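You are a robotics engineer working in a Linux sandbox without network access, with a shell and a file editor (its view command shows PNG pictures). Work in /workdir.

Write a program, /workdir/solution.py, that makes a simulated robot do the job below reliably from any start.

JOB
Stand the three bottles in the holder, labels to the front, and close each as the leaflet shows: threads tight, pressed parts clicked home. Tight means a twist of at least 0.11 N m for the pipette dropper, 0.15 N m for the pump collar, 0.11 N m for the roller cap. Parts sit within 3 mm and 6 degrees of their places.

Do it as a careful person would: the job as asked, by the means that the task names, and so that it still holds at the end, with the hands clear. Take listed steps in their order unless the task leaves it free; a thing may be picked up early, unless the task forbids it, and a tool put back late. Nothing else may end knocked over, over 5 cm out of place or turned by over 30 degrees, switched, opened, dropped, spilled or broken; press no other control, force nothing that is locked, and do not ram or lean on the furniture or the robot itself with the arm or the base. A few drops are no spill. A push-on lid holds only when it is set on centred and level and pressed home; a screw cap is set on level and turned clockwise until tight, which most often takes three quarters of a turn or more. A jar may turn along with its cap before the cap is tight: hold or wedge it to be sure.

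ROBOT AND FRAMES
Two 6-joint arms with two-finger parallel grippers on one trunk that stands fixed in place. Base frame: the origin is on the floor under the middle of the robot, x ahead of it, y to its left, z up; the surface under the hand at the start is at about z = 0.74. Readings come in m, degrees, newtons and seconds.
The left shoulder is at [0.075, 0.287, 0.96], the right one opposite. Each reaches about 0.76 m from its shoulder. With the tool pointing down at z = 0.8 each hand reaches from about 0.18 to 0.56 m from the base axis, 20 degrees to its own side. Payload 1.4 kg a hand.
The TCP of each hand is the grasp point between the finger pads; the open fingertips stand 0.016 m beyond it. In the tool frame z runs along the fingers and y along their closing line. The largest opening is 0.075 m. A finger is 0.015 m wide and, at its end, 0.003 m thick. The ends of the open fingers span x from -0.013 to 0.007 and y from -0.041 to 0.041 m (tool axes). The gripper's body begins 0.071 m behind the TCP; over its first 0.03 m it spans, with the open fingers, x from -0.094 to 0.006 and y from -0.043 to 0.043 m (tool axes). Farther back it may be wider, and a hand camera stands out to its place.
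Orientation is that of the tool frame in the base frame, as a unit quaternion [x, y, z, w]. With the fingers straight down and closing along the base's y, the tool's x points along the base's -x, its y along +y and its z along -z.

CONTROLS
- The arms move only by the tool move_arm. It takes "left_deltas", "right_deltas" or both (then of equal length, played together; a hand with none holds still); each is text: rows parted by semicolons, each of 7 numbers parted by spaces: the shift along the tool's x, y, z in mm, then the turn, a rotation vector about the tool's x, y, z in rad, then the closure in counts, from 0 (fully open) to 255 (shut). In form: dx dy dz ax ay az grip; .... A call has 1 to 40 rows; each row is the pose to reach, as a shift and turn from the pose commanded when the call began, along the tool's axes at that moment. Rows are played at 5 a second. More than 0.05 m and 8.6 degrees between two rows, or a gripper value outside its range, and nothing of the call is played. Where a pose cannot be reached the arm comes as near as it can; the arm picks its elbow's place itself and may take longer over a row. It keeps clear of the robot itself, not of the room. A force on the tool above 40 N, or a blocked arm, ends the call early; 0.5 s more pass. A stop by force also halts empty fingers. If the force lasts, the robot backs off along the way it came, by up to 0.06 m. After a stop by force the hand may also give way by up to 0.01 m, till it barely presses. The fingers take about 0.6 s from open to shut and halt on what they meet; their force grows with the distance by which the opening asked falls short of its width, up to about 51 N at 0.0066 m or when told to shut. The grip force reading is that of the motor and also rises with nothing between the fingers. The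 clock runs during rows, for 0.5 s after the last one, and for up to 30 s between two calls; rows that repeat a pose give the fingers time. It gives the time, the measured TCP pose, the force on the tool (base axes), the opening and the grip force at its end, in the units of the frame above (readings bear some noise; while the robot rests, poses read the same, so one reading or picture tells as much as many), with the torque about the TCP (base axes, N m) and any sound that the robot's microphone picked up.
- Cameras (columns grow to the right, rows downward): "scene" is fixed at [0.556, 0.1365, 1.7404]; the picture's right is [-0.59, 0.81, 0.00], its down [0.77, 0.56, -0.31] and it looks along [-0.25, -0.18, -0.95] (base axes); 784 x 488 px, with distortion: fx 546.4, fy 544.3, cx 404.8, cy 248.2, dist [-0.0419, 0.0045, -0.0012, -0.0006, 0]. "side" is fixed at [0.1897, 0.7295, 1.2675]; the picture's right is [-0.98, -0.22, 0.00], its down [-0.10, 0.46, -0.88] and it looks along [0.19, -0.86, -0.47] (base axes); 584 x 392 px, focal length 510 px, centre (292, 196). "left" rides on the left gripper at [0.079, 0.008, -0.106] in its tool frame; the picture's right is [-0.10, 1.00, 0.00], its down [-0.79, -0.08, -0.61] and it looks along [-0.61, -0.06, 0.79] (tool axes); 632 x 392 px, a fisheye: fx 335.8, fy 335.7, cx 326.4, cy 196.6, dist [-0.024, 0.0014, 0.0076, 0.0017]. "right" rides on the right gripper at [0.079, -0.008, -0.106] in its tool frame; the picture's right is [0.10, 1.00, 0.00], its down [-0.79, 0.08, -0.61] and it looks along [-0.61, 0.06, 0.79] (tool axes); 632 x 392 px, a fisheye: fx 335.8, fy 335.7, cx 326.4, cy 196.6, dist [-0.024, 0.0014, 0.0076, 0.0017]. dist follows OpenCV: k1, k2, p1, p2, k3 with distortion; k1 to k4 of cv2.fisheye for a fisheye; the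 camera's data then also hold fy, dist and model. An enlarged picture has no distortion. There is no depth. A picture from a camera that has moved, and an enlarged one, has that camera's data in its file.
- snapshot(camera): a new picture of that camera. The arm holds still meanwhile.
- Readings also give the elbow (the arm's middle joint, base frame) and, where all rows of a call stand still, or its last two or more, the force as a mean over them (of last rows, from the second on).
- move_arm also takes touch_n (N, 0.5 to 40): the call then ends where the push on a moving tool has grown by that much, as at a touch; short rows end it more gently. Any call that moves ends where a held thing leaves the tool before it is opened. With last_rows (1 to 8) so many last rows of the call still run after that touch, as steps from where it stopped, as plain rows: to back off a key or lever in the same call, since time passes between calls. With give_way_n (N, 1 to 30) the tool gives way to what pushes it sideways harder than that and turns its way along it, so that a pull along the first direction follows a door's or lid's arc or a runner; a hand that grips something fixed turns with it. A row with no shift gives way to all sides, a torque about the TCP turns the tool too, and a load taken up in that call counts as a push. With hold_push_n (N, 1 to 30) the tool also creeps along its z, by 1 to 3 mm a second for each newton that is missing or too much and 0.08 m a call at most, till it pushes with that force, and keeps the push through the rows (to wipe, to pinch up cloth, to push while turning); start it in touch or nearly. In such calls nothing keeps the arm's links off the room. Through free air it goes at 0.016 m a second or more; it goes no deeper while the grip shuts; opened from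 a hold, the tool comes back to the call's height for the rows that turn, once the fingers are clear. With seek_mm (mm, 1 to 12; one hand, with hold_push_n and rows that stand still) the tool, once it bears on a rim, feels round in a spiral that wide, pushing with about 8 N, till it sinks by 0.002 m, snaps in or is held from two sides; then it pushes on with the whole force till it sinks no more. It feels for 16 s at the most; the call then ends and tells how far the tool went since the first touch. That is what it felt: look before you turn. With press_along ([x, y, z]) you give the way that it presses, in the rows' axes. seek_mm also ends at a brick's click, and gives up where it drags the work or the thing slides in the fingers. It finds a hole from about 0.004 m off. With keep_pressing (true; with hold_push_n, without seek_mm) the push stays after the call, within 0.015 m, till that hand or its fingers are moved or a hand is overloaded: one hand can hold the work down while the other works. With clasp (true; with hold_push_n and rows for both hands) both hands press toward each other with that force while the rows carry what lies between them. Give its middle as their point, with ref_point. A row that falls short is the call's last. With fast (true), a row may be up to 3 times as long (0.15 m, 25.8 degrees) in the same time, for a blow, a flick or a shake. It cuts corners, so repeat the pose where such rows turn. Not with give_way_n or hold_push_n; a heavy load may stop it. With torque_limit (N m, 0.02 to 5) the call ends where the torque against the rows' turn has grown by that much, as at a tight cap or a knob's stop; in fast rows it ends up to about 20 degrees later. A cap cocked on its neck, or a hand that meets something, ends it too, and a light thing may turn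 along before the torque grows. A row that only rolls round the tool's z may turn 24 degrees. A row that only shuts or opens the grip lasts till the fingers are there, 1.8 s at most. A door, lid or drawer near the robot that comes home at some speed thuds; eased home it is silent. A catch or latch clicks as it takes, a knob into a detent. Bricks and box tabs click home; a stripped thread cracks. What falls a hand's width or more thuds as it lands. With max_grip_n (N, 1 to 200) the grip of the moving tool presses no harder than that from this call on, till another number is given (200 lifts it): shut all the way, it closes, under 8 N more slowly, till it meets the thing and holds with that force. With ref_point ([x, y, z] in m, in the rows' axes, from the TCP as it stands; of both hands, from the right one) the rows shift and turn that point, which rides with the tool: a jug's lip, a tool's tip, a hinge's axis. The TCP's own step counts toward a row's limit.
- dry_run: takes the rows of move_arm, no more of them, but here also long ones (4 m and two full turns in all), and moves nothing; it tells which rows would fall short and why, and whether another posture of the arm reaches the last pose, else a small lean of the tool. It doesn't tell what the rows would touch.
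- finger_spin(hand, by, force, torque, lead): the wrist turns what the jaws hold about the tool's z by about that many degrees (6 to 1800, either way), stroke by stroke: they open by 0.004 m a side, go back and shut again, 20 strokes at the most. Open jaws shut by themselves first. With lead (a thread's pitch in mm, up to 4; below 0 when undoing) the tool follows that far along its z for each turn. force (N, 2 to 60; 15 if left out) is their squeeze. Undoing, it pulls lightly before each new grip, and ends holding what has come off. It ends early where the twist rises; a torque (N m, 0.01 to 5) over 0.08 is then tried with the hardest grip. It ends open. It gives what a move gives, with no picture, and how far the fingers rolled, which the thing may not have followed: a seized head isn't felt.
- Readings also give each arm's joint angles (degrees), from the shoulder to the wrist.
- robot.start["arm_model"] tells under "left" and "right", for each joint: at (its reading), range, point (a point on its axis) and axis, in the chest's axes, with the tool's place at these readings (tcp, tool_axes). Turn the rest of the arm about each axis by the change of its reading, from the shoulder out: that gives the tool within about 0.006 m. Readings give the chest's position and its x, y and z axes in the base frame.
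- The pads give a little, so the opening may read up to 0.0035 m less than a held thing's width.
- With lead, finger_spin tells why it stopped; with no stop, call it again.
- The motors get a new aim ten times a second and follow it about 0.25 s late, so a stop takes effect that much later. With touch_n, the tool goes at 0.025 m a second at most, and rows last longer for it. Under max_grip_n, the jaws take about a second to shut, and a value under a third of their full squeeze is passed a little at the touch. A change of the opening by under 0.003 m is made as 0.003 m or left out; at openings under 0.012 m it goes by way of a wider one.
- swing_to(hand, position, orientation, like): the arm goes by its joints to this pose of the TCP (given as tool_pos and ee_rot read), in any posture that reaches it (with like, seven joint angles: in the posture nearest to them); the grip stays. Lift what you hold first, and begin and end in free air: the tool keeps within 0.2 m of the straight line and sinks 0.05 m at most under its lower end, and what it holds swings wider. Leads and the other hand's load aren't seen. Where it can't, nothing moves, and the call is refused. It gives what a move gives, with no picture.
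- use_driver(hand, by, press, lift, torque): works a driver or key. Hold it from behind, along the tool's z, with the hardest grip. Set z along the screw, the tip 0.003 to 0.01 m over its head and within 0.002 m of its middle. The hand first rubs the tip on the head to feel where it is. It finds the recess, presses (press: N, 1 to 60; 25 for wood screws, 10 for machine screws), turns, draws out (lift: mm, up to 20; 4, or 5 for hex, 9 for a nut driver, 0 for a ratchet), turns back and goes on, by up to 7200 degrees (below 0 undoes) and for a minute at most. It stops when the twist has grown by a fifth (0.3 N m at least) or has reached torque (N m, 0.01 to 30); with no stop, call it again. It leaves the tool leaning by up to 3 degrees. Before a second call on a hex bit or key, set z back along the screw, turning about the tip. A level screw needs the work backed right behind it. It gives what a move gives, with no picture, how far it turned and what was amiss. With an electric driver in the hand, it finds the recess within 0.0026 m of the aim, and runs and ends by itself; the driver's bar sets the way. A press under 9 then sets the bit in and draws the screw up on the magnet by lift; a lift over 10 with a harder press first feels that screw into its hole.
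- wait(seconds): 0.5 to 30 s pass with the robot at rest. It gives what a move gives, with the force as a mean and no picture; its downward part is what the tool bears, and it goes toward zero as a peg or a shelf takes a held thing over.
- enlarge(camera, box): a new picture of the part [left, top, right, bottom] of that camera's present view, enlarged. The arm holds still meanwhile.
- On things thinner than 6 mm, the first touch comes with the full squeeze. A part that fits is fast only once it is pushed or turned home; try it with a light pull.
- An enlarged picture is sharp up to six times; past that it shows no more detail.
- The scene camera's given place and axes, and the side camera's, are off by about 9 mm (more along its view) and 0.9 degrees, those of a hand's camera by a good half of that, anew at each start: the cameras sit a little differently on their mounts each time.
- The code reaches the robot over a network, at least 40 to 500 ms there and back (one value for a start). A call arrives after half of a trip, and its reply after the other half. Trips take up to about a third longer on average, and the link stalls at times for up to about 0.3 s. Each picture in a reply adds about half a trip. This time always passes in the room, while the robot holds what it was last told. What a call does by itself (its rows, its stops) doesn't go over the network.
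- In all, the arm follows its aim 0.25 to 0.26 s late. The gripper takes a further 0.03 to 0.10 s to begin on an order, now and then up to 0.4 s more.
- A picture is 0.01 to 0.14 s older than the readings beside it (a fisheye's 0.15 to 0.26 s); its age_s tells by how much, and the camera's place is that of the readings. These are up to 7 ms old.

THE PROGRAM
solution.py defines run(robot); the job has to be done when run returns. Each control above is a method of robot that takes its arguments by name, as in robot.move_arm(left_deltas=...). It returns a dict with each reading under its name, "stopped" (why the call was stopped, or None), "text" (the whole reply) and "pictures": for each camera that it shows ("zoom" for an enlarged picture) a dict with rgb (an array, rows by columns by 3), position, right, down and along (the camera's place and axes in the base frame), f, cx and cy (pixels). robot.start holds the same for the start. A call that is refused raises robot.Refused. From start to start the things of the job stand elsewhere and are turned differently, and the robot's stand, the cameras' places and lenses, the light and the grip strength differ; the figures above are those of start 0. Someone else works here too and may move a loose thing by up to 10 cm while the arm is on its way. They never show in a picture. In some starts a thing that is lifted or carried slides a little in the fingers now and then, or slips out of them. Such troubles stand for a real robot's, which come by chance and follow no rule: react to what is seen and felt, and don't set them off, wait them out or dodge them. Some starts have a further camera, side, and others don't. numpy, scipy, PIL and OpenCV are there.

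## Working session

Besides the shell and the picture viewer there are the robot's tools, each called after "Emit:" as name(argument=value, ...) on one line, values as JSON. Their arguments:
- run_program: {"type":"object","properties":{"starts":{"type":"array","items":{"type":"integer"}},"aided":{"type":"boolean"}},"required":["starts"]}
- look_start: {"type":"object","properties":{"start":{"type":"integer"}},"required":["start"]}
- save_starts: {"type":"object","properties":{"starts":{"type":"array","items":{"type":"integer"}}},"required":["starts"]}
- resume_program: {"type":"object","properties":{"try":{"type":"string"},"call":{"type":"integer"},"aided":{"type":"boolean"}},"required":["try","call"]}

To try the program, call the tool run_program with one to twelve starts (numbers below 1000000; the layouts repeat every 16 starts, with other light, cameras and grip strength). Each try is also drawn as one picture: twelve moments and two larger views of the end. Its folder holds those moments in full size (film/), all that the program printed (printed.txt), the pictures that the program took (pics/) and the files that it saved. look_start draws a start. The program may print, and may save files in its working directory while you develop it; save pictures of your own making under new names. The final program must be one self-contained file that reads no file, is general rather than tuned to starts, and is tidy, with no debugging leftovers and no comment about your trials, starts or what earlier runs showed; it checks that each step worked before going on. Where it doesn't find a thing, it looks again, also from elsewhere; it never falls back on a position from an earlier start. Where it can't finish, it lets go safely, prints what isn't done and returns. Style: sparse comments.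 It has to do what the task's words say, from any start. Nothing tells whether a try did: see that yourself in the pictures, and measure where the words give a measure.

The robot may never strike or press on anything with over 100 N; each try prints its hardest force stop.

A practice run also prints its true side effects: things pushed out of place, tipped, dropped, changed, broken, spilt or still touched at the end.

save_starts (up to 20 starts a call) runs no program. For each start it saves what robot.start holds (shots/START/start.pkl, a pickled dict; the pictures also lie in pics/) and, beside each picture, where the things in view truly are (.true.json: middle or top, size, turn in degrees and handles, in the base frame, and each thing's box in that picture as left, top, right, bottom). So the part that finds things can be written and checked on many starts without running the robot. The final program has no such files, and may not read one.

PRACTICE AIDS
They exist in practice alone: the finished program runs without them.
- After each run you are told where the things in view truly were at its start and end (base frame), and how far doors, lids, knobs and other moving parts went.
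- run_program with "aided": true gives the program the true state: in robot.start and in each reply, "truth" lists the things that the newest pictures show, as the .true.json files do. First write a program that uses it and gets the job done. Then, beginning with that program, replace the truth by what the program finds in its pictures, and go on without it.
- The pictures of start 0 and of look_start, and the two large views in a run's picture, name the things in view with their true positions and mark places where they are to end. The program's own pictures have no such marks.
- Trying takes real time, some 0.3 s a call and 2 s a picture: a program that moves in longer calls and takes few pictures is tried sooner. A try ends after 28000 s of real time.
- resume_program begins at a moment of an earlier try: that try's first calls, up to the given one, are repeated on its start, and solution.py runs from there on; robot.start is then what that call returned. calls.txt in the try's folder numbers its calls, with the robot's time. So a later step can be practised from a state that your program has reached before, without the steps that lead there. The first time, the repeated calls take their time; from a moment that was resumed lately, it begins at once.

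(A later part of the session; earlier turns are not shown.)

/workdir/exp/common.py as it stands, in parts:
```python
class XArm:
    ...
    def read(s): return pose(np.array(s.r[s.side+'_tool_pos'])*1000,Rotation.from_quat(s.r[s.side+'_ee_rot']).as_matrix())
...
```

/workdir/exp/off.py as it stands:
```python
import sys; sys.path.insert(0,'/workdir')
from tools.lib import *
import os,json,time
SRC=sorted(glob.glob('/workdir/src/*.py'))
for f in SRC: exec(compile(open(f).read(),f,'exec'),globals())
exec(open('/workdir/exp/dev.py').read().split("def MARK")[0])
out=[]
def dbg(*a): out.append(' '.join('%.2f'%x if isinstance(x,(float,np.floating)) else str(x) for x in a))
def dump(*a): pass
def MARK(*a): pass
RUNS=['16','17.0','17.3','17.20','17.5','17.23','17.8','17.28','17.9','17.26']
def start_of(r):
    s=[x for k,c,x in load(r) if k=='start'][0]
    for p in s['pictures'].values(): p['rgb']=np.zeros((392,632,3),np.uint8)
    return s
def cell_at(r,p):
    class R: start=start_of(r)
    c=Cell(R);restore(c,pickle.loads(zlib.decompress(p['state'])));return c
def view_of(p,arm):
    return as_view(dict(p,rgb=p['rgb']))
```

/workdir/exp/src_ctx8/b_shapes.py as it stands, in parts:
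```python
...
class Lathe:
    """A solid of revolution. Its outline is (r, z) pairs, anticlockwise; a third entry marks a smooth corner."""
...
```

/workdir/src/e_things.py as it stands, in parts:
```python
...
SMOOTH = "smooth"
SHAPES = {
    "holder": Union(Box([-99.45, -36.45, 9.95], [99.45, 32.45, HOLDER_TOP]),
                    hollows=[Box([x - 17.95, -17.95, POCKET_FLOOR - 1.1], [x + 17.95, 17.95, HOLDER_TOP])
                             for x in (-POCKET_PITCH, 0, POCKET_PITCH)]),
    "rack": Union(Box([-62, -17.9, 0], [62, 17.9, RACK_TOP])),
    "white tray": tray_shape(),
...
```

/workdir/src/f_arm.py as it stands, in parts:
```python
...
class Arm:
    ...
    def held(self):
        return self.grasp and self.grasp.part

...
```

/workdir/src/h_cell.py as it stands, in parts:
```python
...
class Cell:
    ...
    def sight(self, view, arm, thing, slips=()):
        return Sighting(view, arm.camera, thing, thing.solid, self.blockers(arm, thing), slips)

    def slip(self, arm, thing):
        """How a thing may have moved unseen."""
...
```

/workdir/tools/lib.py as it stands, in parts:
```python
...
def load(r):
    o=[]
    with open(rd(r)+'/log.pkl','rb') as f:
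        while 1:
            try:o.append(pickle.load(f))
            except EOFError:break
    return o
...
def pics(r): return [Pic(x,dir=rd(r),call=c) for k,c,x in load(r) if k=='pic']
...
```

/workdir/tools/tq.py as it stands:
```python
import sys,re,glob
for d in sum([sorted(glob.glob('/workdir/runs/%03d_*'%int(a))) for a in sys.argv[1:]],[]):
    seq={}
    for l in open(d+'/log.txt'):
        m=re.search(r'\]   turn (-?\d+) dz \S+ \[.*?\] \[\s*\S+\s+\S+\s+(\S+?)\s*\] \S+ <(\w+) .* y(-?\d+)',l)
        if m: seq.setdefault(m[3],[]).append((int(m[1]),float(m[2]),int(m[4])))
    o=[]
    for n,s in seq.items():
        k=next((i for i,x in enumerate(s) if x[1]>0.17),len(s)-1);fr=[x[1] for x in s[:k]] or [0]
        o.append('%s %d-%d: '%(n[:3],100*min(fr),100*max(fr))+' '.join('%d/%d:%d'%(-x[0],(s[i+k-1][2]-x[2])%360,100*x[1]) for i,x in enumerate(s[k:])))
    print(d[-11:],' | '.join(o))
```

```bash
cd /workdir && cat src/k_job.py src/h_cell.py && cat exp/m3.py && python3 tools/tq.py 031 | head -30
```

```text
# ---------------------------------------------------------------- the job

def advance(cell, part):
    """Does the next step that the part needs."""
    seat = cell.seats[part.name]
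    if part.name in CLOSURES and not part.known and part.last_seen is None:
        uncover(cell, part)
    for thing in (cell.holder, seat.base, part):
        find(cell, thing)
    if len(part.faces) > 1 and stands(part.pose()):
        find_label(cell, part)
    if not seat.has(part):
        grasp, spot = plan_leg(cell, part)
        pick(cell, grasp)
        MARK('held ' + grasp.part.name)  #D
        if spot is not None:
            return put_down(cell, grasp.arm, spot)
        set_in(cell, grasp.arm, seat)
        if part.name in PRESSED and not grasp.hold.side:
            press(cell, grasp.arm, seat)
        leave_in(cell, grasp.arm, seat)
    elif part.name in SCREWED:
        screw(cell, part, seat)
    else:
        grasp, _ = plan_strokes(cell, part, 0)
        cell.clicked = False
        take_hold(cell, grasp)
        if part.name in PRESSED:
            press(cell, grasp.arm, seat)
        else:
            bear_down(grasp.arm, seat.offset(part)[2], 6, 3)
        leave_in(cell, grasp.arm, seat)
    part.home = is_home(cell, part)
    if part.home:
        seat.assume_height(part, 0, 0.2)


def uncover(cell, part):
    """A part that hasn't shown yet may be under one that lies on its side; that one is set aside."""
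    for other in cell.known():
        if other.loose() and not stands(other.pose()):
            part.last_seen = np.r_[other.centre()[:2], TABLE]
            cost, grasp, spot = plan_carry(cell, other, aside=True)
            if np.isfinite(cost):
                pick(cell, grasp)
                return put_down(cell, grasp.arm, spot)


def is_home(cell, part):
    seat = cell.seats[part.name]
    needs_fastening = part.name in PRESSED or part.name in SCREWED
    return part.known and seat.has(part) and seat.offset(part)[2] < 3 and (part.fastened or not needs_fastening)


def recover(cell):
    """After a step that failed: puts down what a hand still holds, opens it and draws it up."""
    cell.call("wait", seconds=0.5)
    for arm in cell.arms:
        part = arm.held
        if part and abs(arm.width + 1 - arm.grasp.hold.width) < 5:
            seat = cell.seats[part.name]
            if norm(seat.offset(part)[:2]) < 4 and seat.offset(part)[2] < max(seat.caught, seat.entry - 2):
                leave_in(cell, arm, seat)
            elif not (part.name == "pump" and stands(part.pose()) and hang_in_rack(cell, arm)):
                put_down(cell, arm, safe_spot(cell, arm))
        elif part:
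            arm.grasp = None
            part.lose()
        if arm.opening < arm.width + 1:
            let_go(arm, min(WIDEST, max(arm.width + 13, 30)))
        arm.follow(arm.steps(arm.q, cell.lifted(arm, arm.q, TABLE + 140), 12))


def hang_in_rack(cell, arm):
    """The pump can't stand on its tube."""
    seat = Seat(cell.things["rack"], ON_RACK["pump"][0][:3, 3], *CLOSURES["pump"][2:])
    with suppress(Failed):
        set_in(cell, arm, seat)
        leave_in(cell, arm, seat)
    return not arm.held


def safe_spot(cell, arm):
    part, hold = arm.held, arm.grasp.hold
    room, options = cell.room(part), []
    for spot in cell.spots(part, False) + [np.r_[part.centre()[:2] - [90, 0], TABLE]]:
        for turn in SPINS[free_turns(room, part, hold, spot)][::2]:
            T = rested(part, hold, spot, turn)
            options.append((posture_cost(arm, room, T @ inv(part.local), hold.opening, 25), T))
    if not options:
        raise Failed("there is no room to put the %s down" % part.name)
    return min(options, key=lambda option: option[0])[1]


def attempt(cell, step, *arguments):
    """Runs a step; if it fails, gets the hands free and returns the trouble."""
    try:
        step(cell, *arguments)
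    except Failed as trouble:
        dbg('TROUBLE', trouble)  #D
        for _ in range(3):
            with suppress(Failed):
                recover(cell)
                break
        return trouble


def comes_after(name):
    """The parts that have to be home before this one goes on."""
    if name in BOTTLES:
        return []
    bottle, order = CLOSURES[name][0], list(CLOSURES)
    return [bottle] + [other for other in order[:order.index(name)] if CLOSURES[other][0] == bottle]


def work(cell, patience, troubles):
    """Keeps doing the next step of the first part that isn't home and can go on."""
    while True:
        ready = [name for name in patience if patience[name] > 0 and not cell.things[name].home
                 and all(cell.things[other].home for other in comes_after(name))]
        if not ready:
            return
        MARK(ready[0])  #D
        trouble = attempt(cell, advance, cell.things[ready[0]])
        patience[ready[0]] -= np.inf if isinstance(trouble, Lost) else 2 if trouble else 1
        if trouble:
            troubles[ready[0]] = trouble


def inspect(cell):
    """Looks once more at the bottles and what tops them, from a second side where the first leaves a doubt."""
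    tops = {bottle: cell.things[name] for name, (bottle, *_) in CLOSURES.items() if cell.things[name].home}
    unsure = list(tops.values())
    for turn, arm in ((turn, arm) for turn in (0, 0.8, -0.8) for arm in cell.arms):
        if unsure and lookout(cell, arm, raised(cell.holder.pose(), 70)[:3, 3], turn, 260, 28 * DEG):
            cell.look(arm, cell.holder.place(), 260, cell.holder)
            unsure = [part for part in unsure if not (
                all(cell.look(arm, part.centre(), part.span + 60, part.parent, part)) and is_home(cell, part))]
    for part in unsure:
        part.lose()


def run(robot):
    cell = Cell(robot)
    patience, troubles = dict.fromkeys([*BOTTLES, *CLOSURES], 18), {}
    attempt(cell, survey)
    work(cell, patience, troubles)
    attempt(cell, inspect)
    work(cell, patience, troubles)
    for arm in cell.arms:
        attempt(cell, Cell.park, arm)
    for name in patience:
        if not cell.things[name].home:
            print("Not done: the %s (%s)." % (name, troubles.get(name, "it didn't get home")))
# ---------------------------------------------------------------- the cell

class Cell:
    """The robot and what is known of the things before it."""

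    def __init__(self, robot):
        self.robot = robot
        self.belief = Belief()
        self.arms = [Arm(self, side, robot.start) for side in ("left", "right")]
        self.things = {name: Thing(self.belief, name) for name in SHAPES}
        self.seats = {name: seat_of(self.things, name) for name in HOLDS}
        self.holder = self.things["holder"]
        self.clicked = False

    def call(self, name, **arguments):
        try:
            reply = getattr(self.robot, name)(**arguments)
        except self.robot.Refused as refusal:
            raise Failed("%s was refused: %s" % (name, refusal))
        if reply.get("clock") is not None:
            for arm in self.arms:
                arm.note(reply)
        heard = reply["text"].partition("heard")[2]
        self.clicked |= "snap" in heard or "click" in heard
        return reply

    def known(self):
        return [thing for thing in self.things.values() if thing.known]

    def trays(self):
        return [thing for thing in self.known() if "tray" in thing.name]

    def room(self, *without):
        return Room(self.things.values(), without)

    def in_tray(self, point, margin=0.0):
        return any((np.abs(apply(inv(t.pose()), point)[:2]) < TRAY_HALF - margin).all() for t in self.trays())

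    def spots(self, part, own):
        """Roomy places in the trays to put a part down at, those near its seat first."""
        others, seat = cKDTree(self.room(*[part] * own).points[:, :2]), self.seats[part.name].pose()[:3, 3]
        spots = [np.r_[part.centre()[:2], part.bottom()]] if own and part.loose() else []
        for tray in self.trays():
            grid = apply(tray.pose(), [[x, y, 0] for x in range(-48, 49, 16) for y in range(-72, 73, 16)])
            worth = np.minimum(others.query(grid[:, :2])[0], 42) - np.linalg.norm(grid - seat, axis=1) / 30
            for _ in range(3):
                spots.append(grid[worth.argmax()])
                worth[np.linalg.norm(grid - spots[-1], axis=1) < 45] = -np.inf
        return spots

    # Seeing

    def blockers(self, arm, but=None):
        back = inv(arm.camera.pose())
        things = [(t.solid, back @ t.pose()) for t in self.known() if t is not but]
        return things + [(Fingers(arm.width, 0.6), inv(arm.camera.local))]

    def sight(self, view, arm, thing, slips=()):
        return Sighting(view, arm.camera, thing, thing.solid, self.blockers(arm, thing), slips)

    def slip(self, arm, thing):
        """How a thing may have moved unseen."""
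        if thing is arm.held:
            in_hand = np.diag(np.array([4, 0.3, 4, 2 * DEG, 9 * DEG, 2 * DEG]) ** 2)
            return about(thing.local, np.array([0, 0, TIP - 3]), in_hand) + doubt(0, 0, 0, 7)
        if thing.name in FIXTURES:
            return doubt(1, 0, 0, 0.5) if thing is self.holder else doubt(3, 0, 0, 1.5)
        if thing.loose():
            cov = doubt(4, 1.5, 5, 8)
        else:
            cov = doubt(0.4, 0, 0.4, 1) if thing.home else doubt(0.5, 2.5, 1.5, 1)
        return about(thing.pose(), thing.centre(), cov)

    def see(self, view, arm, thing, least=0.45):
        best = self.sight(view, arm, thing)
        slip = self.slip(arm, thing)
        if thing is arm.held:
            ways = [[(thing, slip)], [(thing, 4 * slip + about(thing.local, np.array([0, 0, TIP]), doubt(0.5, 0, 6, 0)))]]
        else:
            ways = [[(thing, slip), (arm.joints, Joints.JOLT)]]
        for slips in ways:
            if best.support < least + 0.15 or best.surprise > 3.5:
                moved = self.sight(view, arm, thing, slips)
                if moved.support > best.support + (0.08 if best.surprise < 3.5 else -0.02):
                    best = moved
        if best.support >= least:
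            best.learn()
        else: dbg('  NOT SEEN', thing.name, *getattr(best, 'note', ())[2:])  #D
        return best.support >= least

    def look(self, arm, point, span, *things):
        view = arm.picture(point, span)
        return [self.see(view, arm, thing) for thing in things]

    def look_at_fingers(self, arm):
        if not arm.knows_fingers:
            view = arm.picture(apply(arm.tool.pose(), [0, 0, -15]), 200)
            sighting = Sighting(view, arm.camera, arm.tool, Fingers(arm.width))
            arm.knows_fingers = sighting.support > 0.6
            if arm.knows_fingers:
                sighting.learn()

    # Going about

    def hand_points(self, arm, q):
        T = arm.tool_at(q)
        held = [apply(T @ arm.held.local, arm.held.hull)] if arm.held else []
        return np.vstack([hand_corners(T, arm.opening).reshape(-1, 3), *held])

    def lifted(self, arm, q, level, straight=True):
        """The posture raised until all of the hand is above the level: straight up where the arm reaches."""
        rise = level - self.hand_points(arm, q)[:, 2].min()
        higher = arm.solve(raised(arm.tool_at(q), rise)) if straight and rise > 0 else None
        if higher is not None and arm.chain.room(higher) > 0:
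            return higher
        for _ in range(60):
            if self.hand_points(arm, q)[:, 2].min() >= level:
                break
            q = q - DEG * SHOULDER_ONLY
        return q

    def off_leaflet(self, arm, q, room):
        gap = room.leaflet_gap(self.hand_points(arm, q))
        nearer = arm.solve(shifted(arm.tool_at(q), [gap, 0, 0])) if gap < 0 else None
        return q if nearer is None or arm.chain.room(nearer) < 0 else nearer

    def travel(self, arm, goal, opening=None):
        """Goes up, across above all things, and down to the goal."""
        room = self.room()
        level = max([t.top() for t in self.known() if t is not arm.held] + [TABLE + 87]) + 14
        start, end = self.lifted(arm, arm.q, level), self.lifted(arm, goal, level)
        across = [self.off_leaflet(arm, self.lifted(arm, q, level - 2, False), room) for q in arm.steps(start, end, 34)]
        up, down = arm.steps(arm.q, start, 24), arm.steps(end, goal, 20)
        aims = arm.led(up + across + down + [goal])
        arm.play(aims, [arm.opening] * len(up) + [opening or arm.opening] * (len(aims) - len(up)))

    def park(self, arm):
        q = np.array([np.sign(arm.chain.base[1]) * 32, 0, 8, -98, 0, 0]) * DEG
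        if np.abs(arm.q - q).max() > 4 * DEG:
            self.travel(arm, q)

    def make_way(self, arm):
        self.park(self.arms[arm is self.arms[0]])
class Enough(Exception): pass
_attempt=attempt
def attempt(cell,step,*a):
    t=_attempt(cell,step,*a)
    if t:
        DBG['troubles']=DBG.get('troubles',0)+1;print('[%d]'%DBG['calls'],t)
        if DBG['troubles']>=MAXTROUBLE: raise Enough()
    return t
def run(robot):
    c=begin(robot);DBG['keep']=KEEP
    P={n:18 for n in(*BOTTLES,*CLOSURES) if ONLY is None or n in ONLY};tr={}
    todo=[('survey',lambda:attempt(c,survey))]*(not RESUME)+[('work',lambda:work(c,P,tr)),('inspect',lambda:attempt(c,inspect)),('work2',lambda:work(c,P,tr))]
    steps(c,*todo,('park',lambda:[c.park(a) for a in c.arms]))
    print('not home',[n for n in P if not c.things[n].home],'t=%.0f'%DBG.get('clock',0))
KEEP=True
ONLY=None
MAXTROUBLE=8
031_start41 dro 7-13: 44/44:23 3/3:25 | col 7-14: 42/0:41 | cap 5-12: 43/43:23
031_start42 dro 6-11: 41/40:24 | col 4-13: 42/16:46 | cap 8-15: 51/36:40
031_start43 dro 8-16: 38/26:31 | col 8-15: 33/20:36 | cap 8-13: 44/43:18 3/3:19 3/4:23 3/3:24 3/2:27
031_start44 dro 7-10: 43/43:18 3/2:23 3/0:20 3/1:28 | col 5-13: 42/42:21 3/3:34 | cap 7-13: 78/77:22 3/4:18 3/3:20 3/3:30
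031_start46 dro 6-12: 47/38:37 | col 7-12: 42/10:26 3/1:32 | cap 8-10: 178/179:26
031_start53 dro 7-11: 43/43:24 3/3:22 3/2:22 3/3:27 | col 6-11: 43/20:22 3/0:15 43/1:18 3/359:16 3/0:21 2/1:42 | cap 3-10: 44/44:19 3/3:27
```

```bash
cd /workdir && cat src/i_find.py
```

```text
# ---------------------------------------------------------------- finding

# Colours as ranges of the logarithms of red over green, blue over green, and brightness over white.
PAINTS = {
    "light": ([-0.22, -0.3, -0.6], [0.22, 0.16, 2]),
    "grey": ([-0.2, -0.2, -1.25], [0.2, 0.2, 2]),
    "black": ([-0.3, -0.4, -9], [0.4, 0.3, -0.7]),
    "brown": ([0.35, -9, -9], [9, -0.17, -0.1]),
    "green": ([-9, -9, -9], [0.0, -0.22, 2]),
    "blue": ([-9, 0.45, -9], [0.1, 9, 2]),
    "sky": ([-9, 0.16, -9], [-0.14, 0.56, 2]),
    "gold": ([0.08, -9, -0.9], [0.42, -0.4, 2]),
}


def patch(x, y, z, half_x, half_y):
    return Box([x - half_x, y - half_y, z], [x + half_x, y + half_y, z]).skin()[::2]


def core(name, low=-99, high=99):
    P = SHAPES[name].skin() * [0.75, 0.75, 1]
    return P[(P[:, 2] >= low) & (P[:, 2] <= high)]


# The colours that tell each thing, with points that show them; the first one leads the search.
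COLOURS = {
    "rack": [("sky", patch(0, 0, RACK_TOP, 22, 12))],
    "white tray": [("light", patch(0, 0, 0, 75, 100))],
    "holder": [(paint, patch(k * POCKET_PITCH, 0, 24.5, 4, 4)) for paint, k in (("green", 0), ("brown", -1), ("blue", 1))],
    "brown bottle": [("brown", core("brown bottle", 55))],
    "green bottle": [("green", core("green bottle", 55))],
    "blue bottle": [("blue", core("blue bottle", 55))],
    "dropper": [("gold", core("dropper", 55, 69)), ("black", core("dropper", 78))],
    "cap": [("black", core("cap"))],
    "collar": [("grey", core("collar"))],
    "button": [("black", core("button"))],
    "ball": [("light", core("ball"))],
    "wiper": [("light", core("wiper"))],
    "pump": [("light", core("pump", 0))],
    "cover": [("grey", core("cover"))],
}
# Things that neither colour nor size tells from other things; they need a closer fit.
PLAIN = ("collar", "button", "ball", "wiper", "pump", "white tray", "grey tray")
TRAY_LOADS = {"white tray": (*BOTTLES, "cap", "cover"),
              "grey tray": ("rack", "dropper", "pump", "collar", "button", "ball", "wiper")}
# Places that the rack offers: its two holes, and its tray on either side.
ON_RACK = {
    "pump": [pose([x, 0, RACK_TOP]) for x in (-36, 36)],
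    "dropper": [pose([x, 0, RACK_TOP - 53.2]) for x in (-36, 36)],
    "grey tray": [pose([0, y, 0]) for y in (-72, 72)],
}


def paint_map(view, paint):
    if paint not in view.maps:
        dullest = view.soft.min(2)
        white = np.median(view.soft[dullest >= np.percentile(dullest, 80)], 0)
        x = np.log((view.soft + 4) / (white + 4))
        tones = np.dstack([x[..., 0] - x[..., 1], x[..., 2] - x[..., 1], x.max(2)])
        low, high = PAINTS[paint]
        view.maps[paint] = np.clip(0.5 + np.minimum(tones - low, high - tones).min(2) / 0.16, 0, 1).astype(np.float32)
    return view.maps[paint]


def paint_share(view, paint, points):
    uv = view.project(points)
    return float(view.sample(paint_map(view, paint), uv).mean())


def colour_fit(view, name, T):
    return np.prod([min(1.0, paint_share(view, paint, apply(T, P)) / 0.55) for paint, P in COLOURS[name]])


def rests(name, upright):
    """The poses in which a thing may rest on the level zero, at every turn that looks different."""
    solid = SHAPES[name]
    hull, radius = solid.hull(), bounds(solid)[1]
    if not upright:
        R = rot([0, {"wiper": 71, "pump": 82}.get(name, 90) * DEG, 0])
        lying = pose([0, 0, -(hull @ R[2]).min()], R)
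        sweep, step = 2 * np.pi, min(20 * DEG, 4.5 / radius)
    else:
        lying = np.eye(4)
        sweep = 0.1 if isinstance(solid, Lathe) else np.pi / 2 if "bottle" in name else 2 * np.pi if name == "holder" else np.pi
        step = min(15 * DEG, 7.0 / radius)
    return [pose(R=rot_z(a)) @ lying for a in np.linspace(0, sweep, int(np.ceil(sweep / step)), endpoint=False)]


def likely_places(view, camera, name, poses, level, most=4):
    """Slides the thing's outline over the parts of the picture that have its colour; the best poses in the room."""
    solid, (paint, points) = SHAPES[name], COLOURS[name][0]
    key, radius, hull = points.mean(0), bounds(solid)[1], solid.hull()
    height = apply(poses[0], key)[2]
    pixel = (camera[2, 3] - level - height) / view.f * 1.1
    shrink = int(np.clip(round(radius / 45 / pixel), 1, 4))
    view, pixel = view.reduced(shrink), pixel * shrink
    blur = max(3, int(np.ptp(points, axis=0)[:2].min() / pixel))
    fits = cv2.blur(paint_map(view, paint), (blur, blur)) > 0.35
    fits &= cv2.blur(view.edge_maps(1).max(0), (int(2 * radius / pixel),) * 2) > 0.2
    uv = np.argwhere(fits[::2, ::2])[:, ::-1] * 2
    places = view.on_level(camera, uv, level + height)
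    near = np.linalg.norm(places - camera[:3, 3], axis=1) < 620
    tiles = (uv[near] // (110 if shrink < 3 else 55)) @ [1, 100]
    back, found = inv(camera), []
    for tile in np.unique(tiles):
        here = places[near][tiles == tile]
        for rest in poses:
            T = shifted(rest, here.mean(0) - apply(rest, key))
            score = view.match(solid, back @ T, (here - here.mean(0)) @ back[:3, :3].T, 1, most=60, whole=True)
            T = shifted(T, here[score.argmax()] - here.mean(0))
            found.append((score.max() * colour_fit(view, name, back @ T), T))
    best = []
    for score, T in sorted(found, key=lambda pair: -pair[0]):
        apart = [np.abs(apply(T, hull) - apply(B, hull)).max() for B in best]
        if score > 0.2 and len(best) < most and min(apart, default=np.inf) > 4 + radius / 4:
            best.append(T)
    return best


def suppose(cell, arm, thing, T):
    """Takes the thing to be where a picture suggests; T rests on the middle level between table and tray."""
    centre, fixture = apply(T, thing.middle), thing.name in FIXTURES
    level = FIXTURES.get(thing.name, TRAY_FLOOR if cell.in_tray(centre) else TABLE + 1)
    T = raised(T, level - FIXTURES.get(thing.name, TABLE + 2))
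    if fixture or (stands(T) and cell.in_tray(centre, 12)):
        cov = doubt(60, 0.2, 0.15, 5) if fixture else doubt(60, 0.4, 1.5, 8)
    else:
        cov = doubt(60, 2, 2, 8) if stands(T) else doubt(60, 5, 9, 7)
    thing.put(cell.belief.room, T, about(T, centre, cov))
    seen, H, _ = cell.belief.relative(arm.camera, thing)
    across = np.linalg.svd(apply(seen, thing.middle)[None])[2][1:]
    H = across @ seen[:3, :3] @ adjoint(pose(-thing.middle))[:3] @ H
    cell.belief.assume(H, np.zeros(2), [1 + thing.radius / 40] * 2)


def place_guess(cell, arm, thing, parent, T):
    if parent is None:
        suppose(cell, arm, thing, T)
    elif parent.name == "rack":
        thing.put(parent, T, doubt(1.2, 0.3, 1 * (thing.name not in FIXTURES), 0.3))
    else:
        thing.put(parent, T, doubt(0.7, 2.5, 1.5, 2))


def overlaps(cell, thing):
    P = apply(thing.pose(), thing.skin * [0.7, 0.7, 1])
    others = [t for t in cell.known() if t is not thing and t is not thing.parent]
    return any(t.solid.inside(apply(inv(t.pose()), P)).mean() > 0.15 for t in others if thing.parent is cell.belief.room)


def guess_score(cell, arm, view, thing, parent, T):
    """How well the picture bears a guess out: all round the outline, and over enough of it. 0.56 is enough."""
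    place_guess(cell, arm, thing, parent, T)
    sighting = None if overlaps(cell, thing) else cell.sight(view, arm, thing)
    if not sighting or not sighting.support:
        return 0.0
    fit, plain = sighting.fit, thing.name in PLAIN and parent is not cell.things["rack"]
    plain |= thing.name != "dropper" and not stands(T)
    whole = len(view.visible_edges(thing.solid, fit.T, [(parent.solid, fit.T @ inv(T))] if parent else (), 4.0, True)[0])
    score = min(fit.support, fit.weakest + (0.2 if plain else 0.3)) * min(1.0, fit.count / max(whole, 1) / 0.65)
    return score + 0.1 * (not plain)


def guesses_for(cell, arm, view, thing, upright):
    name, camera, guesses = thing.name, arm.camera.pose(), []
    rack, seat = cell.things["rack"], cell.seats.get(name)
    if upright and name in ON_RACK:
        guesses += [(rack, T) for T in ON_RACK[name] if rack.known]
    else:
        level = FIXTURES.get(name, TABLE + 2)
        guesses += [(None, T) for T in likely_places(view, camera, name, rests(name, upright), level)]
    if upright and thing.last_seen is not None and seat and seat.base.known:
        if colour_fit(view, name, inv(camera) @ seat.pose(seat.rest)) > 0.4:
            guesses.append((seat.base, seat.local @ pose([0, 0, seat.rest / 2])))
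    return guesses


def search(cell, arm, view, things, upright, least):
    """Looks for things in a wide picture. A part counts as found once a close picture bears it out."""
    guesses = [(guess_score(cell, arm, view, thing, *guess), thing.centre(), thing, *guess)
               for thing in things if not thing.known for guess in guesses_for(cell, arm, view, thing, upright)]
    guesses = sorted((g for g in guesses if g[0] > least - 0.15), key=lambda g: -g[0])
    if guesses: dbg(' guesses', upright, [(g[2].name, round(g[0], 2), np.round(g[1][:2]).tolist()) for g in guesses])  #D
    while guesses:
        _, centre, thing, *_ = guesses[0]
        rivals = [g[2:] for g in guesses if norm(g[1] - centre) < 14]
        close = view if thing.name in FIXTURES else arm.picture(centre, 1.15 * thing.span)
        scores = [guess_score(cell, arm, close, *rival) for rival in rivals]
        dbg(' rivals', [(g[0].name, round(s, 2)) for g, s in zip(rivals, scores)])  #D
        if max(scores) > least:
            thing, *guess = rivals[int(np.argmax(scores))]
            place_guess(cell, arm, thing, *guess)
            cell.sight(close, arm, thing).learn()
            thing.known = True
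            if thing.name in BOTTLES:
                thing.faces = {0, 1, 2, 3}
                read_label(cell, arm, close, thing)
            dbg(' FOUND', thing.name, thing.centre(), thing.pose()[:3, 2], TRUTH(thing.name))  #D
        guesses = [g for g in guesses if norm(g[1] - centre) >= 14 and not g[2].known]


def read_label(cell, arm, view, bottle):
    """Rules out the bottle's faces that show no print; once the label is placed, turns the bottle's axes to it."""
    area = np.array([[x, -17.6, z] for x in np.linspace(-10, 10, 21) for z in np.linspace(36, 52, 17)])
    seen, prints = inv(arm.camera.pose()) @ bottle.pose(), {}
    for face in sorted(bottle.faces):
        T = seen @ pose(R=rot_z(face * np.pi / 2))
        P = apply(T, area)
        shown = view.shows(view.project(P)) & ~view.hidden(P, cell.blockers(arm, bottle))
        pixels = T[:3, 1] @ unit(P.mean(0)) * view.f / norm(P.mean(0))
        if pixels > 0.6 and shown.mean() > 0.7:
            slope = view.sample(view.slope, view.project(P[shown])).mean() - 1.2 * view.grain
            prints[face] = slope * np.sqrt(pixels) / np.linalg.norm(view.sample(view.soft, view.project(P[shown])).mean(0))
    dbg('  label', bottle.name, {k: round(float(v), 3) for k, v in prints.items()})  #D
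    bottle.faces -= {face for face, amount in prints.items() if amount < 0.007}
    if prints and max(prints.values()) > 0.022:
        bottle.faces = {max(prints, key=prints.get)}
    if len(bottle.faces) == 1:
        bottle.rename_axes(rot_z(bottle.faces.pop() * np.pi / 2))
        bottle.faces = {0}
    bottle.faces = bottle.faces or {0, 1, 2, 3}


def lookout(cell, arm, target, turn=0.0, distance=380.0, slant=14 * DEG):
    """Takes the camera to a distance from the target, with the target slanted from the fingers' line."""
    options = []
    for lean in LEANS[3:8]:
        T = tool_pose([0, 0, 0], bearing(target - arm.chain.base) + turn, lean)
        T = shifted(T, target - apply(T, arm.mount[:3, 3] + distance * np.array([-np.sin(slant), 0, np.cos(slant)])))
        options.append((posture_cost(arm, cell.room(), T, arm.opening, 0) + (lean / (15 * DEG)) ** 2, T))
    cost, T = min(options, key=lambda option: option[0])
    if cost < 20:
        cell.make_way(arm)
        cell.travel(arm, arm.reach(T), WIDEST)
        cell.look_at_fingers(arm)
    return cost < 20


def in_plain_view(cell, arm, view, thing):
    P = apply(inv(arm.camera.pose()), thing.points()[::7])
    return (view.shows(view.project(P), 12) & ~view.hidden(P, cell.blockers(arm, thing))).mean() > 0.85


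def look_over(cell, arm, place, turn, wanted, least=0.56):
    """Checks what is known about a place, and looks for the wanted things there."""
    dbg('LOOK', arm.side, place, turn, [t.name for t in wanted if not t.known])  #D
    if not lookout(cell, arm, place, turn):
        return
    view = arm.picture(place, 380)
    for thing in cell.known():
        if thing.name in FIXTURES:
            cell.see(view, arm, thing)
        elif thing.loose() and norm(thing.centre() - place) < 140 and in_plain_view(cell, arm, view, thing):
            if not (cell.see(view, arm, thing, 0.4) or cell.look(arm, thing.centre(), 1.3 * thing.span, thing)[0]):
                thing.lose()
    wanted = [t for t in cell.things.values() if not t.known and (t in wanted or t.last_seen is not None)]
    parts = [t for t in wanted if t.name not in FIXTURES]
    fixtures = [t for t in wanted if t.name in FIXTURES]
    for thing in fixtures:
        search(cell, arm, view, [thing], True, least)
    search(cell, arm, view, [t for t in parts if t.name == "dropper"], False, least)
    search(cell, arm, view, parts, True, least)
    if sum(not t.known for t in parts) <= 3:
        search(cell, arm, view, [t for t in parts if t.name != "dropper"], False, least)
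    if any(t.known for t in parts):
        search(cell, arm, view, fixtures, True, least)


def table_places(near):
    places = [np.array([x, y, TABLE]) for x in (460, 300, 600) for y in range(-500, 501, 250)]
    return sorted(places, key=lambda place: norm(place - near))


def look_at_place(cell, place, turn, wanted, least=0.56):
    look_over(cell, cell.arms[int(place[1] < -20)], place, turn, wanted, least)


def survey(cell):
    """Each arm looks at the holder and then at the tray on its side."""
    for arm in cell.arms:
        cell.park(arm)
        cell.look_at_fingers(arm)
    for y in (-140, 0):
        if not cell.holder.known:
            look_at_place(cell, np.array([460, y, TABLE]), 0, [cell.holder])
    find(cell, cell.holder)
    for arm, (name, load) in list(zip(cell.arms, TRAY_LOADS.items()))[::-1]:
        tray, parts = cell.things[name], [cell.things[part] for part in load]
        look_over(cell, arm, cell.holder.place(), 0, [])
        place = cell.holder.place() + [-20, np.sign(arm.chain.base[1]) * 260, 0]
        for turn in (0, 0, 0.8, -0.8):
            look_over(cell, arm, place, turn, [tray, *parts])
            seen = [thing.place()[:2] for thing in parts if thing.known]
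            if len(seen) == len(parts) and tray.known:
                break
            if tray.known or seen:
                place = np.r_[tray.place()[:2] if tray.known else np.mean(seen, 0), TABLE]


def find(cell, thing):
    """Looks for a thing where it was last seen, from several sides, and then all over the table, less strictly."""
    homes = [t.place() for t in cell.trays() if thing.name in TRAY_LOADS[t.name]]
    near = thing.last_seen if thing.last_seen is not None else (homes + [np.array([460, 0, TABLE])])[0]
    views = [(near, turn, 0.56) for turn in (0, 0.9, -0.9)] + [(place, 0, 0.56) for place in table_places(near)[:5]]
    views += [(near, turn, 0.48) for turn in (0.45, -0.45)] + [(place, 0.4, 0.5) for place in table_places(near)]
    for place, turn, least in views:
        if thing.known:
            return
        look_at_place(cell, place, turn, [thing], least)
    if not thing.known:
        raise Lost("the %s is nowhere to be seen" % thing.name)


def find_label(cell, bottle):
    for turn in (0, 1.2, -1.2, 0.6, -0.6, 1.9, -1.9):
        for arm in cell.arms[::1 if bottle.place()[1] > -20 else -1]:
            if len(bottle.faces) > 1 and lookout(cell, arm, bottle.centre(), turn, 240, 32 * DEG):
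                view = arm.picture(bottle.centre(), 1.2 * bottle.span)
                if not cell.see(view, arm, bottle, 0.4):
                    bottle.lose()
                    raise Failed("the %s isn't where it was" % bottle.name)
                read_label(cell, arm, view, bottle)
                break
    if len(bottle.faces) > 1:
        raise Failed("the label of the %s can't be made out" % bottle.name)
```

```bash
cd /workdir && python3 - <<'E'
import json,glob
for f in sorted(glob.glob('shots/0/pics/*scene*.true.json')+glob.glob('shots/0/*.true.json'))[:1]:
    d=json.load(open(f))
    for t in (d if isinstance(d,list) else d.get('things',d)):
        print({k:v for k,v in t.items() if k!='box'} if isinstance(t,dict) else t)
E
cat exp/held.py; cat tools/sup.py; python3 tools/sup.py 031 | head -30
```

```text
{'name': 'capping holder', 'centre': [0.39, -0.1, 0.758], 'size': [0.21, 0.09, 0.036], 'yaw': -134.0, 'tilt': 0, 'foot_top_z': [0.74, 0.776]}
{'name': 'dropper show bottle', 'centre': [0.471, 0.17, 0.781], 'size': [0.034, 0.034, 0.074], 'yaw': -86.0, 'tilt': 0, 'foot_top_z': [0.744, 0.818]}
{'name': 'spray show bottle', 'centre': [0.395, 0.249, 0.781], 'size': [0.034, 0.034, 0.074], 'yaw': -86.0, 'tilt': 0, 'foot_top_z': [0.744, 0.818]}
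{'name': 'roller show bottle', 'centre': [0.47, 0.254, 0.781], 'size': [0.034, 0.034, 0.074], 'yaw': -86.0, 'tilt': 0, 'foot_top_z': [0.744, 0.818]}
{'name': 'spray pump', 'centre': [0.442, -0.356, 0.789], 'size': [0.02, 0.02, 0.079], 'yaw': -90.0, 'tilt': 0, 'foot_top_z': [0.75, 0.829]}
{'name': 'neck wiper', 'centre': [0.375, -0.271, 0.75], 'size': [0.017, 0.017, 0.013], 'yaw': -91.0, 'tilt': 0, 'foot_top_z': [0.744, 0.757]}
{'name': 'pipette dropper', 'centre': [0.362, -0.264, 0.756], 'size': [0.025, 0.025, 0.099], 'yaw': -162.0, 'tilt': 85, 'foot_top_z': [0.736, 0.775]}
{'name': 'pump collar', 'centre': [0.375, -0.37, 0.751], 'size': [0.026, 0.026, 0.014], 'yaw': -90.0, 'tilt': 0, 'foot_top_z': [0.744, 0.758]}
{'name': 'spray button', 'centre': [0.302, -0.32, 0.751], 'size': [0.014, 0.014, 0.014], 'yaw': -90.0, 'tilt': 0, 'foot_top_z': [0.744, 0.758]}
{'name': 'spray cover', 'centre': [0.328, 0.244, 0.767], 'size': [0.033, 0.033, 0.047], 'yaw': -86.0, 'tilt': 0, 'foot_top_z': [0.744, 0.791]}
{'name': 'roller ball', 'centre': [0.375, -0.32, 0.755], 'size': [0.015, 0.015, 0.022], 'yaw': -90.0, 'tilt': 0, 'foot_top_z': [0.744, 0.766]}
{'name': 'roller cap', 'centre': [0.356, 0.162, 0.759], 'size': [0.024, 0.024, 0.031], 'yaw': -86.0, 'tilt': 0, 'foot_top_z': [0.744, 0.775]}
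{'name': 'closure tray', 'centre': [0.37, -0.32, 0.774], 'size': [0.17, 0.22, 0.068], 'yaw': -90.0, 'tilt': 0, 'foot_top_z': [0.74, 0.808]}
{'name': 'show bottle tray', 'centre': [0.403, 0.207, 0.745], 'size': [0.17, 0.22, 0.011], 'yaw': -86.0, 'tilt': 0, 'foot_top_z': [0.74, 0.751]}
{'name': 'show bottle leaflet', 'centre': [0.673, -0.16, 0.873], 'size': [0.42, 0.193, 0.265], 'yaw': -98.0, 'tilt': 0, 'foot_top_z': [0.74, 1.005]}
exec(open('/workdir/exp/off.py').read())
ims=[]
for a in sys.argv[1:]:
    r,n=a.split(':');p=[x for x in pics(r) if x['n']==int(n)][0];c=cell_at(r,p);arm=[x for x in c.arms if x.held][0];v=view_of(p,arm)
    out.clear();t0=time.time();T0=arm.held.local;DBG['draw']=[];ok=c.see(v,arm,arm.held)
    h=arm.grasp.hold.height
    print(a,ok,out[-1][:60],apply(arm.held.local,[0,0,h])-apply(T0,[0,0,h]),rotvec(arm.held.local@inv(T0))/DEG,'%.1fs'%(time.time()-t0))
import sys,re,glob,collections,numpy as np
S=collections.defaultdict(list)
for d in sum([sorted(glob.glob('/workdir/runs/%03d_*'%int(a))) for a in sys.argv[1:]],[]):
    cur=''
    for l in open(d+'/log.txt'):
        m=re.search(r'===== (.*?) t=',l)
        if m: cur=m[1].replace(' bottle','')
        m=re.search(r'(fit|NOT SEEN) (\w+).*sup (\S+)',l)
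        if m and m[2] not in('rack','white','grey'): S[cur,m[2]].append((float(m[3]),d[-11:]+l.split()[0]))
for k,v in sorted(S.items()):
    a=np.array([x[0] for x in v])
    if (a<0.52).sum()>0: print('%-24s n%3d  <.45:%d <.52:%d med %.2f'%('/'.join(k),len(a),(a<.45).sum(),(a<.52).sum(),np.median(a)),min(v))
button/button            n 22  <.45:1 <.52:1 med 0.79 (0.2, '031_start43[446]')
cover/cover              n 27  <.45:1 <.52:1 med 0.68 (0.13, '031_start44[377]')
held dropper/holder      n  6  <.45:1 <.52:1 med 0.72 (0.0, '031_start44[191]')
inspect/brown            n  7  <.45:1 <.52:1 med 0.74 (0.0, '031_start41[476]')
inspect/cover            n  6  <.45:0 <.52:1 med 0.70 (0.48, '031_start41[477]')
over ball/blue           n 32  <.45:1 <.52:1 med 0.66 (0.11, '031_start53[411]')
over button/green        n 33  <.45:1 <.52:1 med 0.89 (0.0, '031_start44[355]')
over cap/ball            n 22  <.45:6 <.52:6 med 0.73 (0.05, '031_start46[492]')
over collar/pump         n 26  <.45:0 <.52:1 med 0.75 (0.5, '031_start43[358]')
over cover/button        n 22  <.45:6 <.52:6 med 0.62 (0.11, '031_start44[409]')
over cover/collar        n 22  <.45:2 <.52:2 med 0.80 (0.09, '031_start41[369]')
over cover/pump          n 22  <.45:7 <.52:10 med 0.55 (0.08, '031_start41[369]')
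over dropper/dropper     n 22  <.45:0 <.52:1 med 0.68 (0.51, '031_start44[198]')
over pump/green          n 25  <.45:0 <.52:2 med 0.64 (0.5, '031_start41[241]')
over pump/pump           n 25  <.45:1 <.52:9 med 0.58 (0.41, '031_start44[266]')
survey/holder            n 29  <.45:0 <.52:1 med 0.77 (0.51, '031_start44[14]')
```

```bash
cd /workdir && cat src/b_shapes.py | sed -n 1,120p; cat exp/off.py
```

```text
# ---------------------------------------------------------------- solids
# A solid gives the points and tangents of the edges that an eye may see, and tells what lies in it.

def line_points(a, b, step, trim=0.0):
    a, b = np.asarray(a, float), np.asarray(b, float)
    length = norm(b - a)
    n = max(1, int(round(length / step)))
    s = trim + (np.arange(n) + 0.5) / n * (length - 2 * trim)
    t = (b - a) / length
    return a + s[:, None] * t, np.tile(t, (n, 1))


def stacked(pieces):
    pieces = list(pieces) or [(np.zeros((0, 3)), np.zeros((0, 3)))]
    return np.vstack([p for p, _ in pieces]), np.vstack([t for _, t in pieces])


def bounds(solid):
    """The middle and the radius of a ball round the solid."""
    if not hasattr(solid, "ball"):
        hull = solid.hull()
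        middle = (hull.min(0) + hull.max(0)) / 2
        solid.ball = middle, float(np.linalg.norm(hull - middle, axis=1).max())
    return solid.ball


class Lathe:
    """A solid of revolution. Its outline is (r, z) pairs, anticlockwise; a third entry marks a smooth corner."""

    def __init__(self, *outline):
        self.rz = np.array([p[:2] for p in outline], float)
        self.smooth = [len(p) > 2 for p in outline]
        d = np.roll(self.rz, -1, 0) - self.rz
        self.normals = unit(np.c_[d[:, 1], -d[:, 0]])
        self.foot = self.rz[:, 1].min() - 1
        cells = np.round((self.rz - [0, self.foot]) * 10).astype(np.int32)
        grid = np.zeros(cells.max(0)[::-1] + 10, np.uint8)
        cv2.fillPoly(grid, [cells], 1)
        self.grid = cv2.erode(grid, np.ones((5, 5), np.uint8)) > 0

    def inside(self, P):
        i = np.clip((P[..., 2] - self.foot) * 10 + 0.5, 0, self.grid.shape[0] - 1).astype(int)
        j = np.clip(np.hypot(P[..., 0], P[..., 1]) * 10 + 0.5, 0, self.grid.shape[1] - 1).astype(int)
        return self.grid[i, j]

    def edges(self, eye, step):
        out, away, toward = [], norm(eye[:2]) + 1e-9, bearing(eye)
        for i, (r, z) in enumerate(self.rz):
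            if r > 0:
                n = max(10, int(2 * np.pi * r / step))
                a = toward + (np.arange(n) + 0.5) * 2 * np.pi / n
                if self.smooth[i]:
                    facing = [nr * (away * np.cos(a - toward) - r) + nz * (eye[2] - z)
                              for nr, nz in (self.normals[i - 1], self.normals[i])]
                    a = a[facing[0] * facing[1] < 0]
                out.append((np.c_[r * np.cos(a), r * np.sin(a), z + 0 * a], np.c_[-np.sin(a), np.cos(a), 0 * a]))
            nr, nz = self.normals[i]
            r2, z2 = self.rz[(i + 1) % len(self.rz)]
            c = (nr * r - nz * (eye[2] - z)) / (nr * away) if nr > 0.1 else 2
            if abs(c) < 1 and np.hypot(r2 - r, z2 - z) > 0.5 * step:
                for a in toward + np.arccos(c) * np.array([-1, 1]):
                    out.append(line_points([r * np.cos(a), r * np.sin(a), z],
                                           [r2 * np.cos(a), r2 * np.sin(a), z2], step))
        return stacked(out)

    def hull(self):
        a = np.arange(12) * np.pi / 6
        return np.vstack([np.c_[r * np.cos(a), r * np.sin(a), z + 0 * a] for r, z in self.rz])

    def skin(self):
        rings = []
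        for a, b in zip(self.rz, np.roll(self.rz, -1, 0)):
            for r, z in np.linspace(a, b, int(norm(b - a) / 5) + 1, endpoint=False):
                t = np.linspace(0, 2 * np.pi, int(1.5 * r) + 1, endpoint=False)
                rings.append(np.c_[r * np.cos(t), r * np.sin(t), z + 0 * t])
        return np.vstack(rings)


class Box:
    """A box; with rounded edges only its outline is seen."""

    def __init__(self, low, high, radius=0.0):
        self.middle = (np.array(low, float) + high) / 2
        self.half = np.array(high, float) - self.middle - radius
        self.radius = radius

    def depth(self, P):
        d = np.abs(P - self.middle) - self.half
        if not self.radius:
            return -d.max(-1)
        return self.radius - np.linalg.norm(np.maximum(d, 0), axis=-1)

    def inside(self, P):
        return self.depth(P) > 0.1

    def edges(self, eye, step):
        out, axes = [], np.eye(3)
        for k in np.flatnonzero(self.half > 0.5):
            i, j = (k + 1) % 3, (k + 2) % 3
            for si, sj in ((1, 1), (1, -1), (-1, 1), (-1, -1)):
                if (si < 0 and not self.half[i]) or (sj < 0 and not self.half[j]):
                    continue
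                p = self.middle + si * self.half[i] * axes[i] + sj * self.half[j] * axes[j]
                if self.radius:
                    v = eye - p
                    turn = np.arccos(min(1.0, self.radius / np.hypot(v[i], v[j])))
                    a = wrap(np.arctan2(sj * v[j], si * v[i]) + np.array([-turn, turn]))
                    a = a[(a >= 0) & (a <= np.pi / 2)]
                    if not len(a):
                        continue
                    p = p + self.radius * (si * np.cos(a[0]) * axes[i] + sj * np.sin(a[0]) * axes[j])
                out.append(line_points(p - self.half[k] * axes[k], p + self.half[k] * axes[k], step, 0.4))
        return stacked(out)

    def hull(self):
        signs = np.array([[x, y, z] for x in (-1, 1) for y in (-1, 1) for z in (-1, 1)])
        return self.middle + signs * (self.half + self.radius)

    def skin(self):
        half = self.half + self.radius
import sys; sys.path.insert(0,'/workdir')
from tools.lib import *
import os,json,time
SRC=sorted(glob.glob('/workdir/src/*.py'))
for f in SRC: exec(compile(open(f).read(),f,'exec'),globals())
exec(open('/workdir/exp/dev.py').read().split("def MARK")[0])
out=[]
def dbg(*a): out.append(' '.join('%.2f'%x if isinstance(x,(float,np.floating)) else str(x) for x in a))
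def dump(*a): pass
def MARK(*a): pass
RUNS=['16','17.0','17.3','17.20','17.5','17.23','17.8','17.28','17.9','17.26']
def start_of(r):
    s=[x for k,c,x in load(r) if k=='start'][0]
    for p in s['pictures'].values(): p['rgb']=np.zeros((392,632,3),np.uint8)
    return s
def cell_at(r,p):
    class R: start=start_of(r)
    c=Cell(R);restore(c,pickle.loads(zlib.decompress(p['state'])));return c
def view_of(p,arm):
    return as_view(dict(p,rgb=p['rgb']))
```

```bash
cd /workdir && cat > exp/pumpsup.py <<'E'
exec(open('/workdir/exp/off.py').read())
import re
variants={
'old':SHAPES['pump'],
'a':Lathe((0,-59.5),(0.9,-59.3,SMOOTH),(1.75,-58,SMOOTH),(1.75,-26,SMOOTH),(5.3,-15,SMOOTH),(5.3,0),(10,0),(10,2.6),(6.25,2.6),(6.25,12.05),(5.4,13.05),(2.15,13.05),(2.15,20.6),(1.7,21.1),(0,21.1)),
'b':Lathe((0,-58.5),(1.75,-58.5),(1.75,-26,SMOOTH),(5.3,-15,SMOOTH),(5.3,0),(10,0),(10,2.6),(6.63,2.6),(6.63,12.05),(5.62,13.05),(2.25,13.05),(2.25,20.6),(1.75,21.1),(0,21.1)),
'c':Lathe((0,-58.5),(1.75,-58.5),(1.75,-26,SMOOTH),(5.3,-15,SMOOTH),(5.3,0),(10,0),(10,2.6),(6.25,2.6),(6.25,12.05),(5.4,13.05),(2.15,13.05),(2.15,20.6),(1.7,21.1),(0,21.1)),
}
res={k:[] for k in variants}
for r in ['31.41','31.42','31.43','31.44','31.46','31.53']:
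    L=open('/workdir/runs/%03d_start%s/log.txt'%(int(r.split('.')[0]),r.split('.')[1])).read()
    P=pics(r);n=0
    for p in P:
        if p.get('state') is None: continue
        st=pickle.loads(zlib.decompress(p['state']))
        c=cell_at(r,p)
        arms=[x for x in c.arms if x.held and x.held.name=='pump']
        if not arms: continue
        for k,s in variants.items():
            c=cell_at(r,p);arm=[x for x in c.arms if x.held][0];arm.held.solid=s
            v=view_of(p,arm);sg=c.sight(v,arm,arm.held,[(arm.held,c.slip(arm,arm.held)/20)])
            res[k].append(sg.support)
for k,v in res.items(): print(k,len(v),np.round(np.percentile(v,[0,10,25,50,75]),2))
E
time python3 exp/pumpsup.py
```

```text
old 37 [0.42 0.45 0.49 0.56 0.6 ]
a 37 [0.52 0.58 0.6  0.64 0.69]
b 37 [0.43 0.58 0.62 0.67 0.7 ]
c 37 [0.43 0.59 0.6  0.65 0.69]
real	1m35.214s
user	1m27.644s
sys	0m7.580s
```

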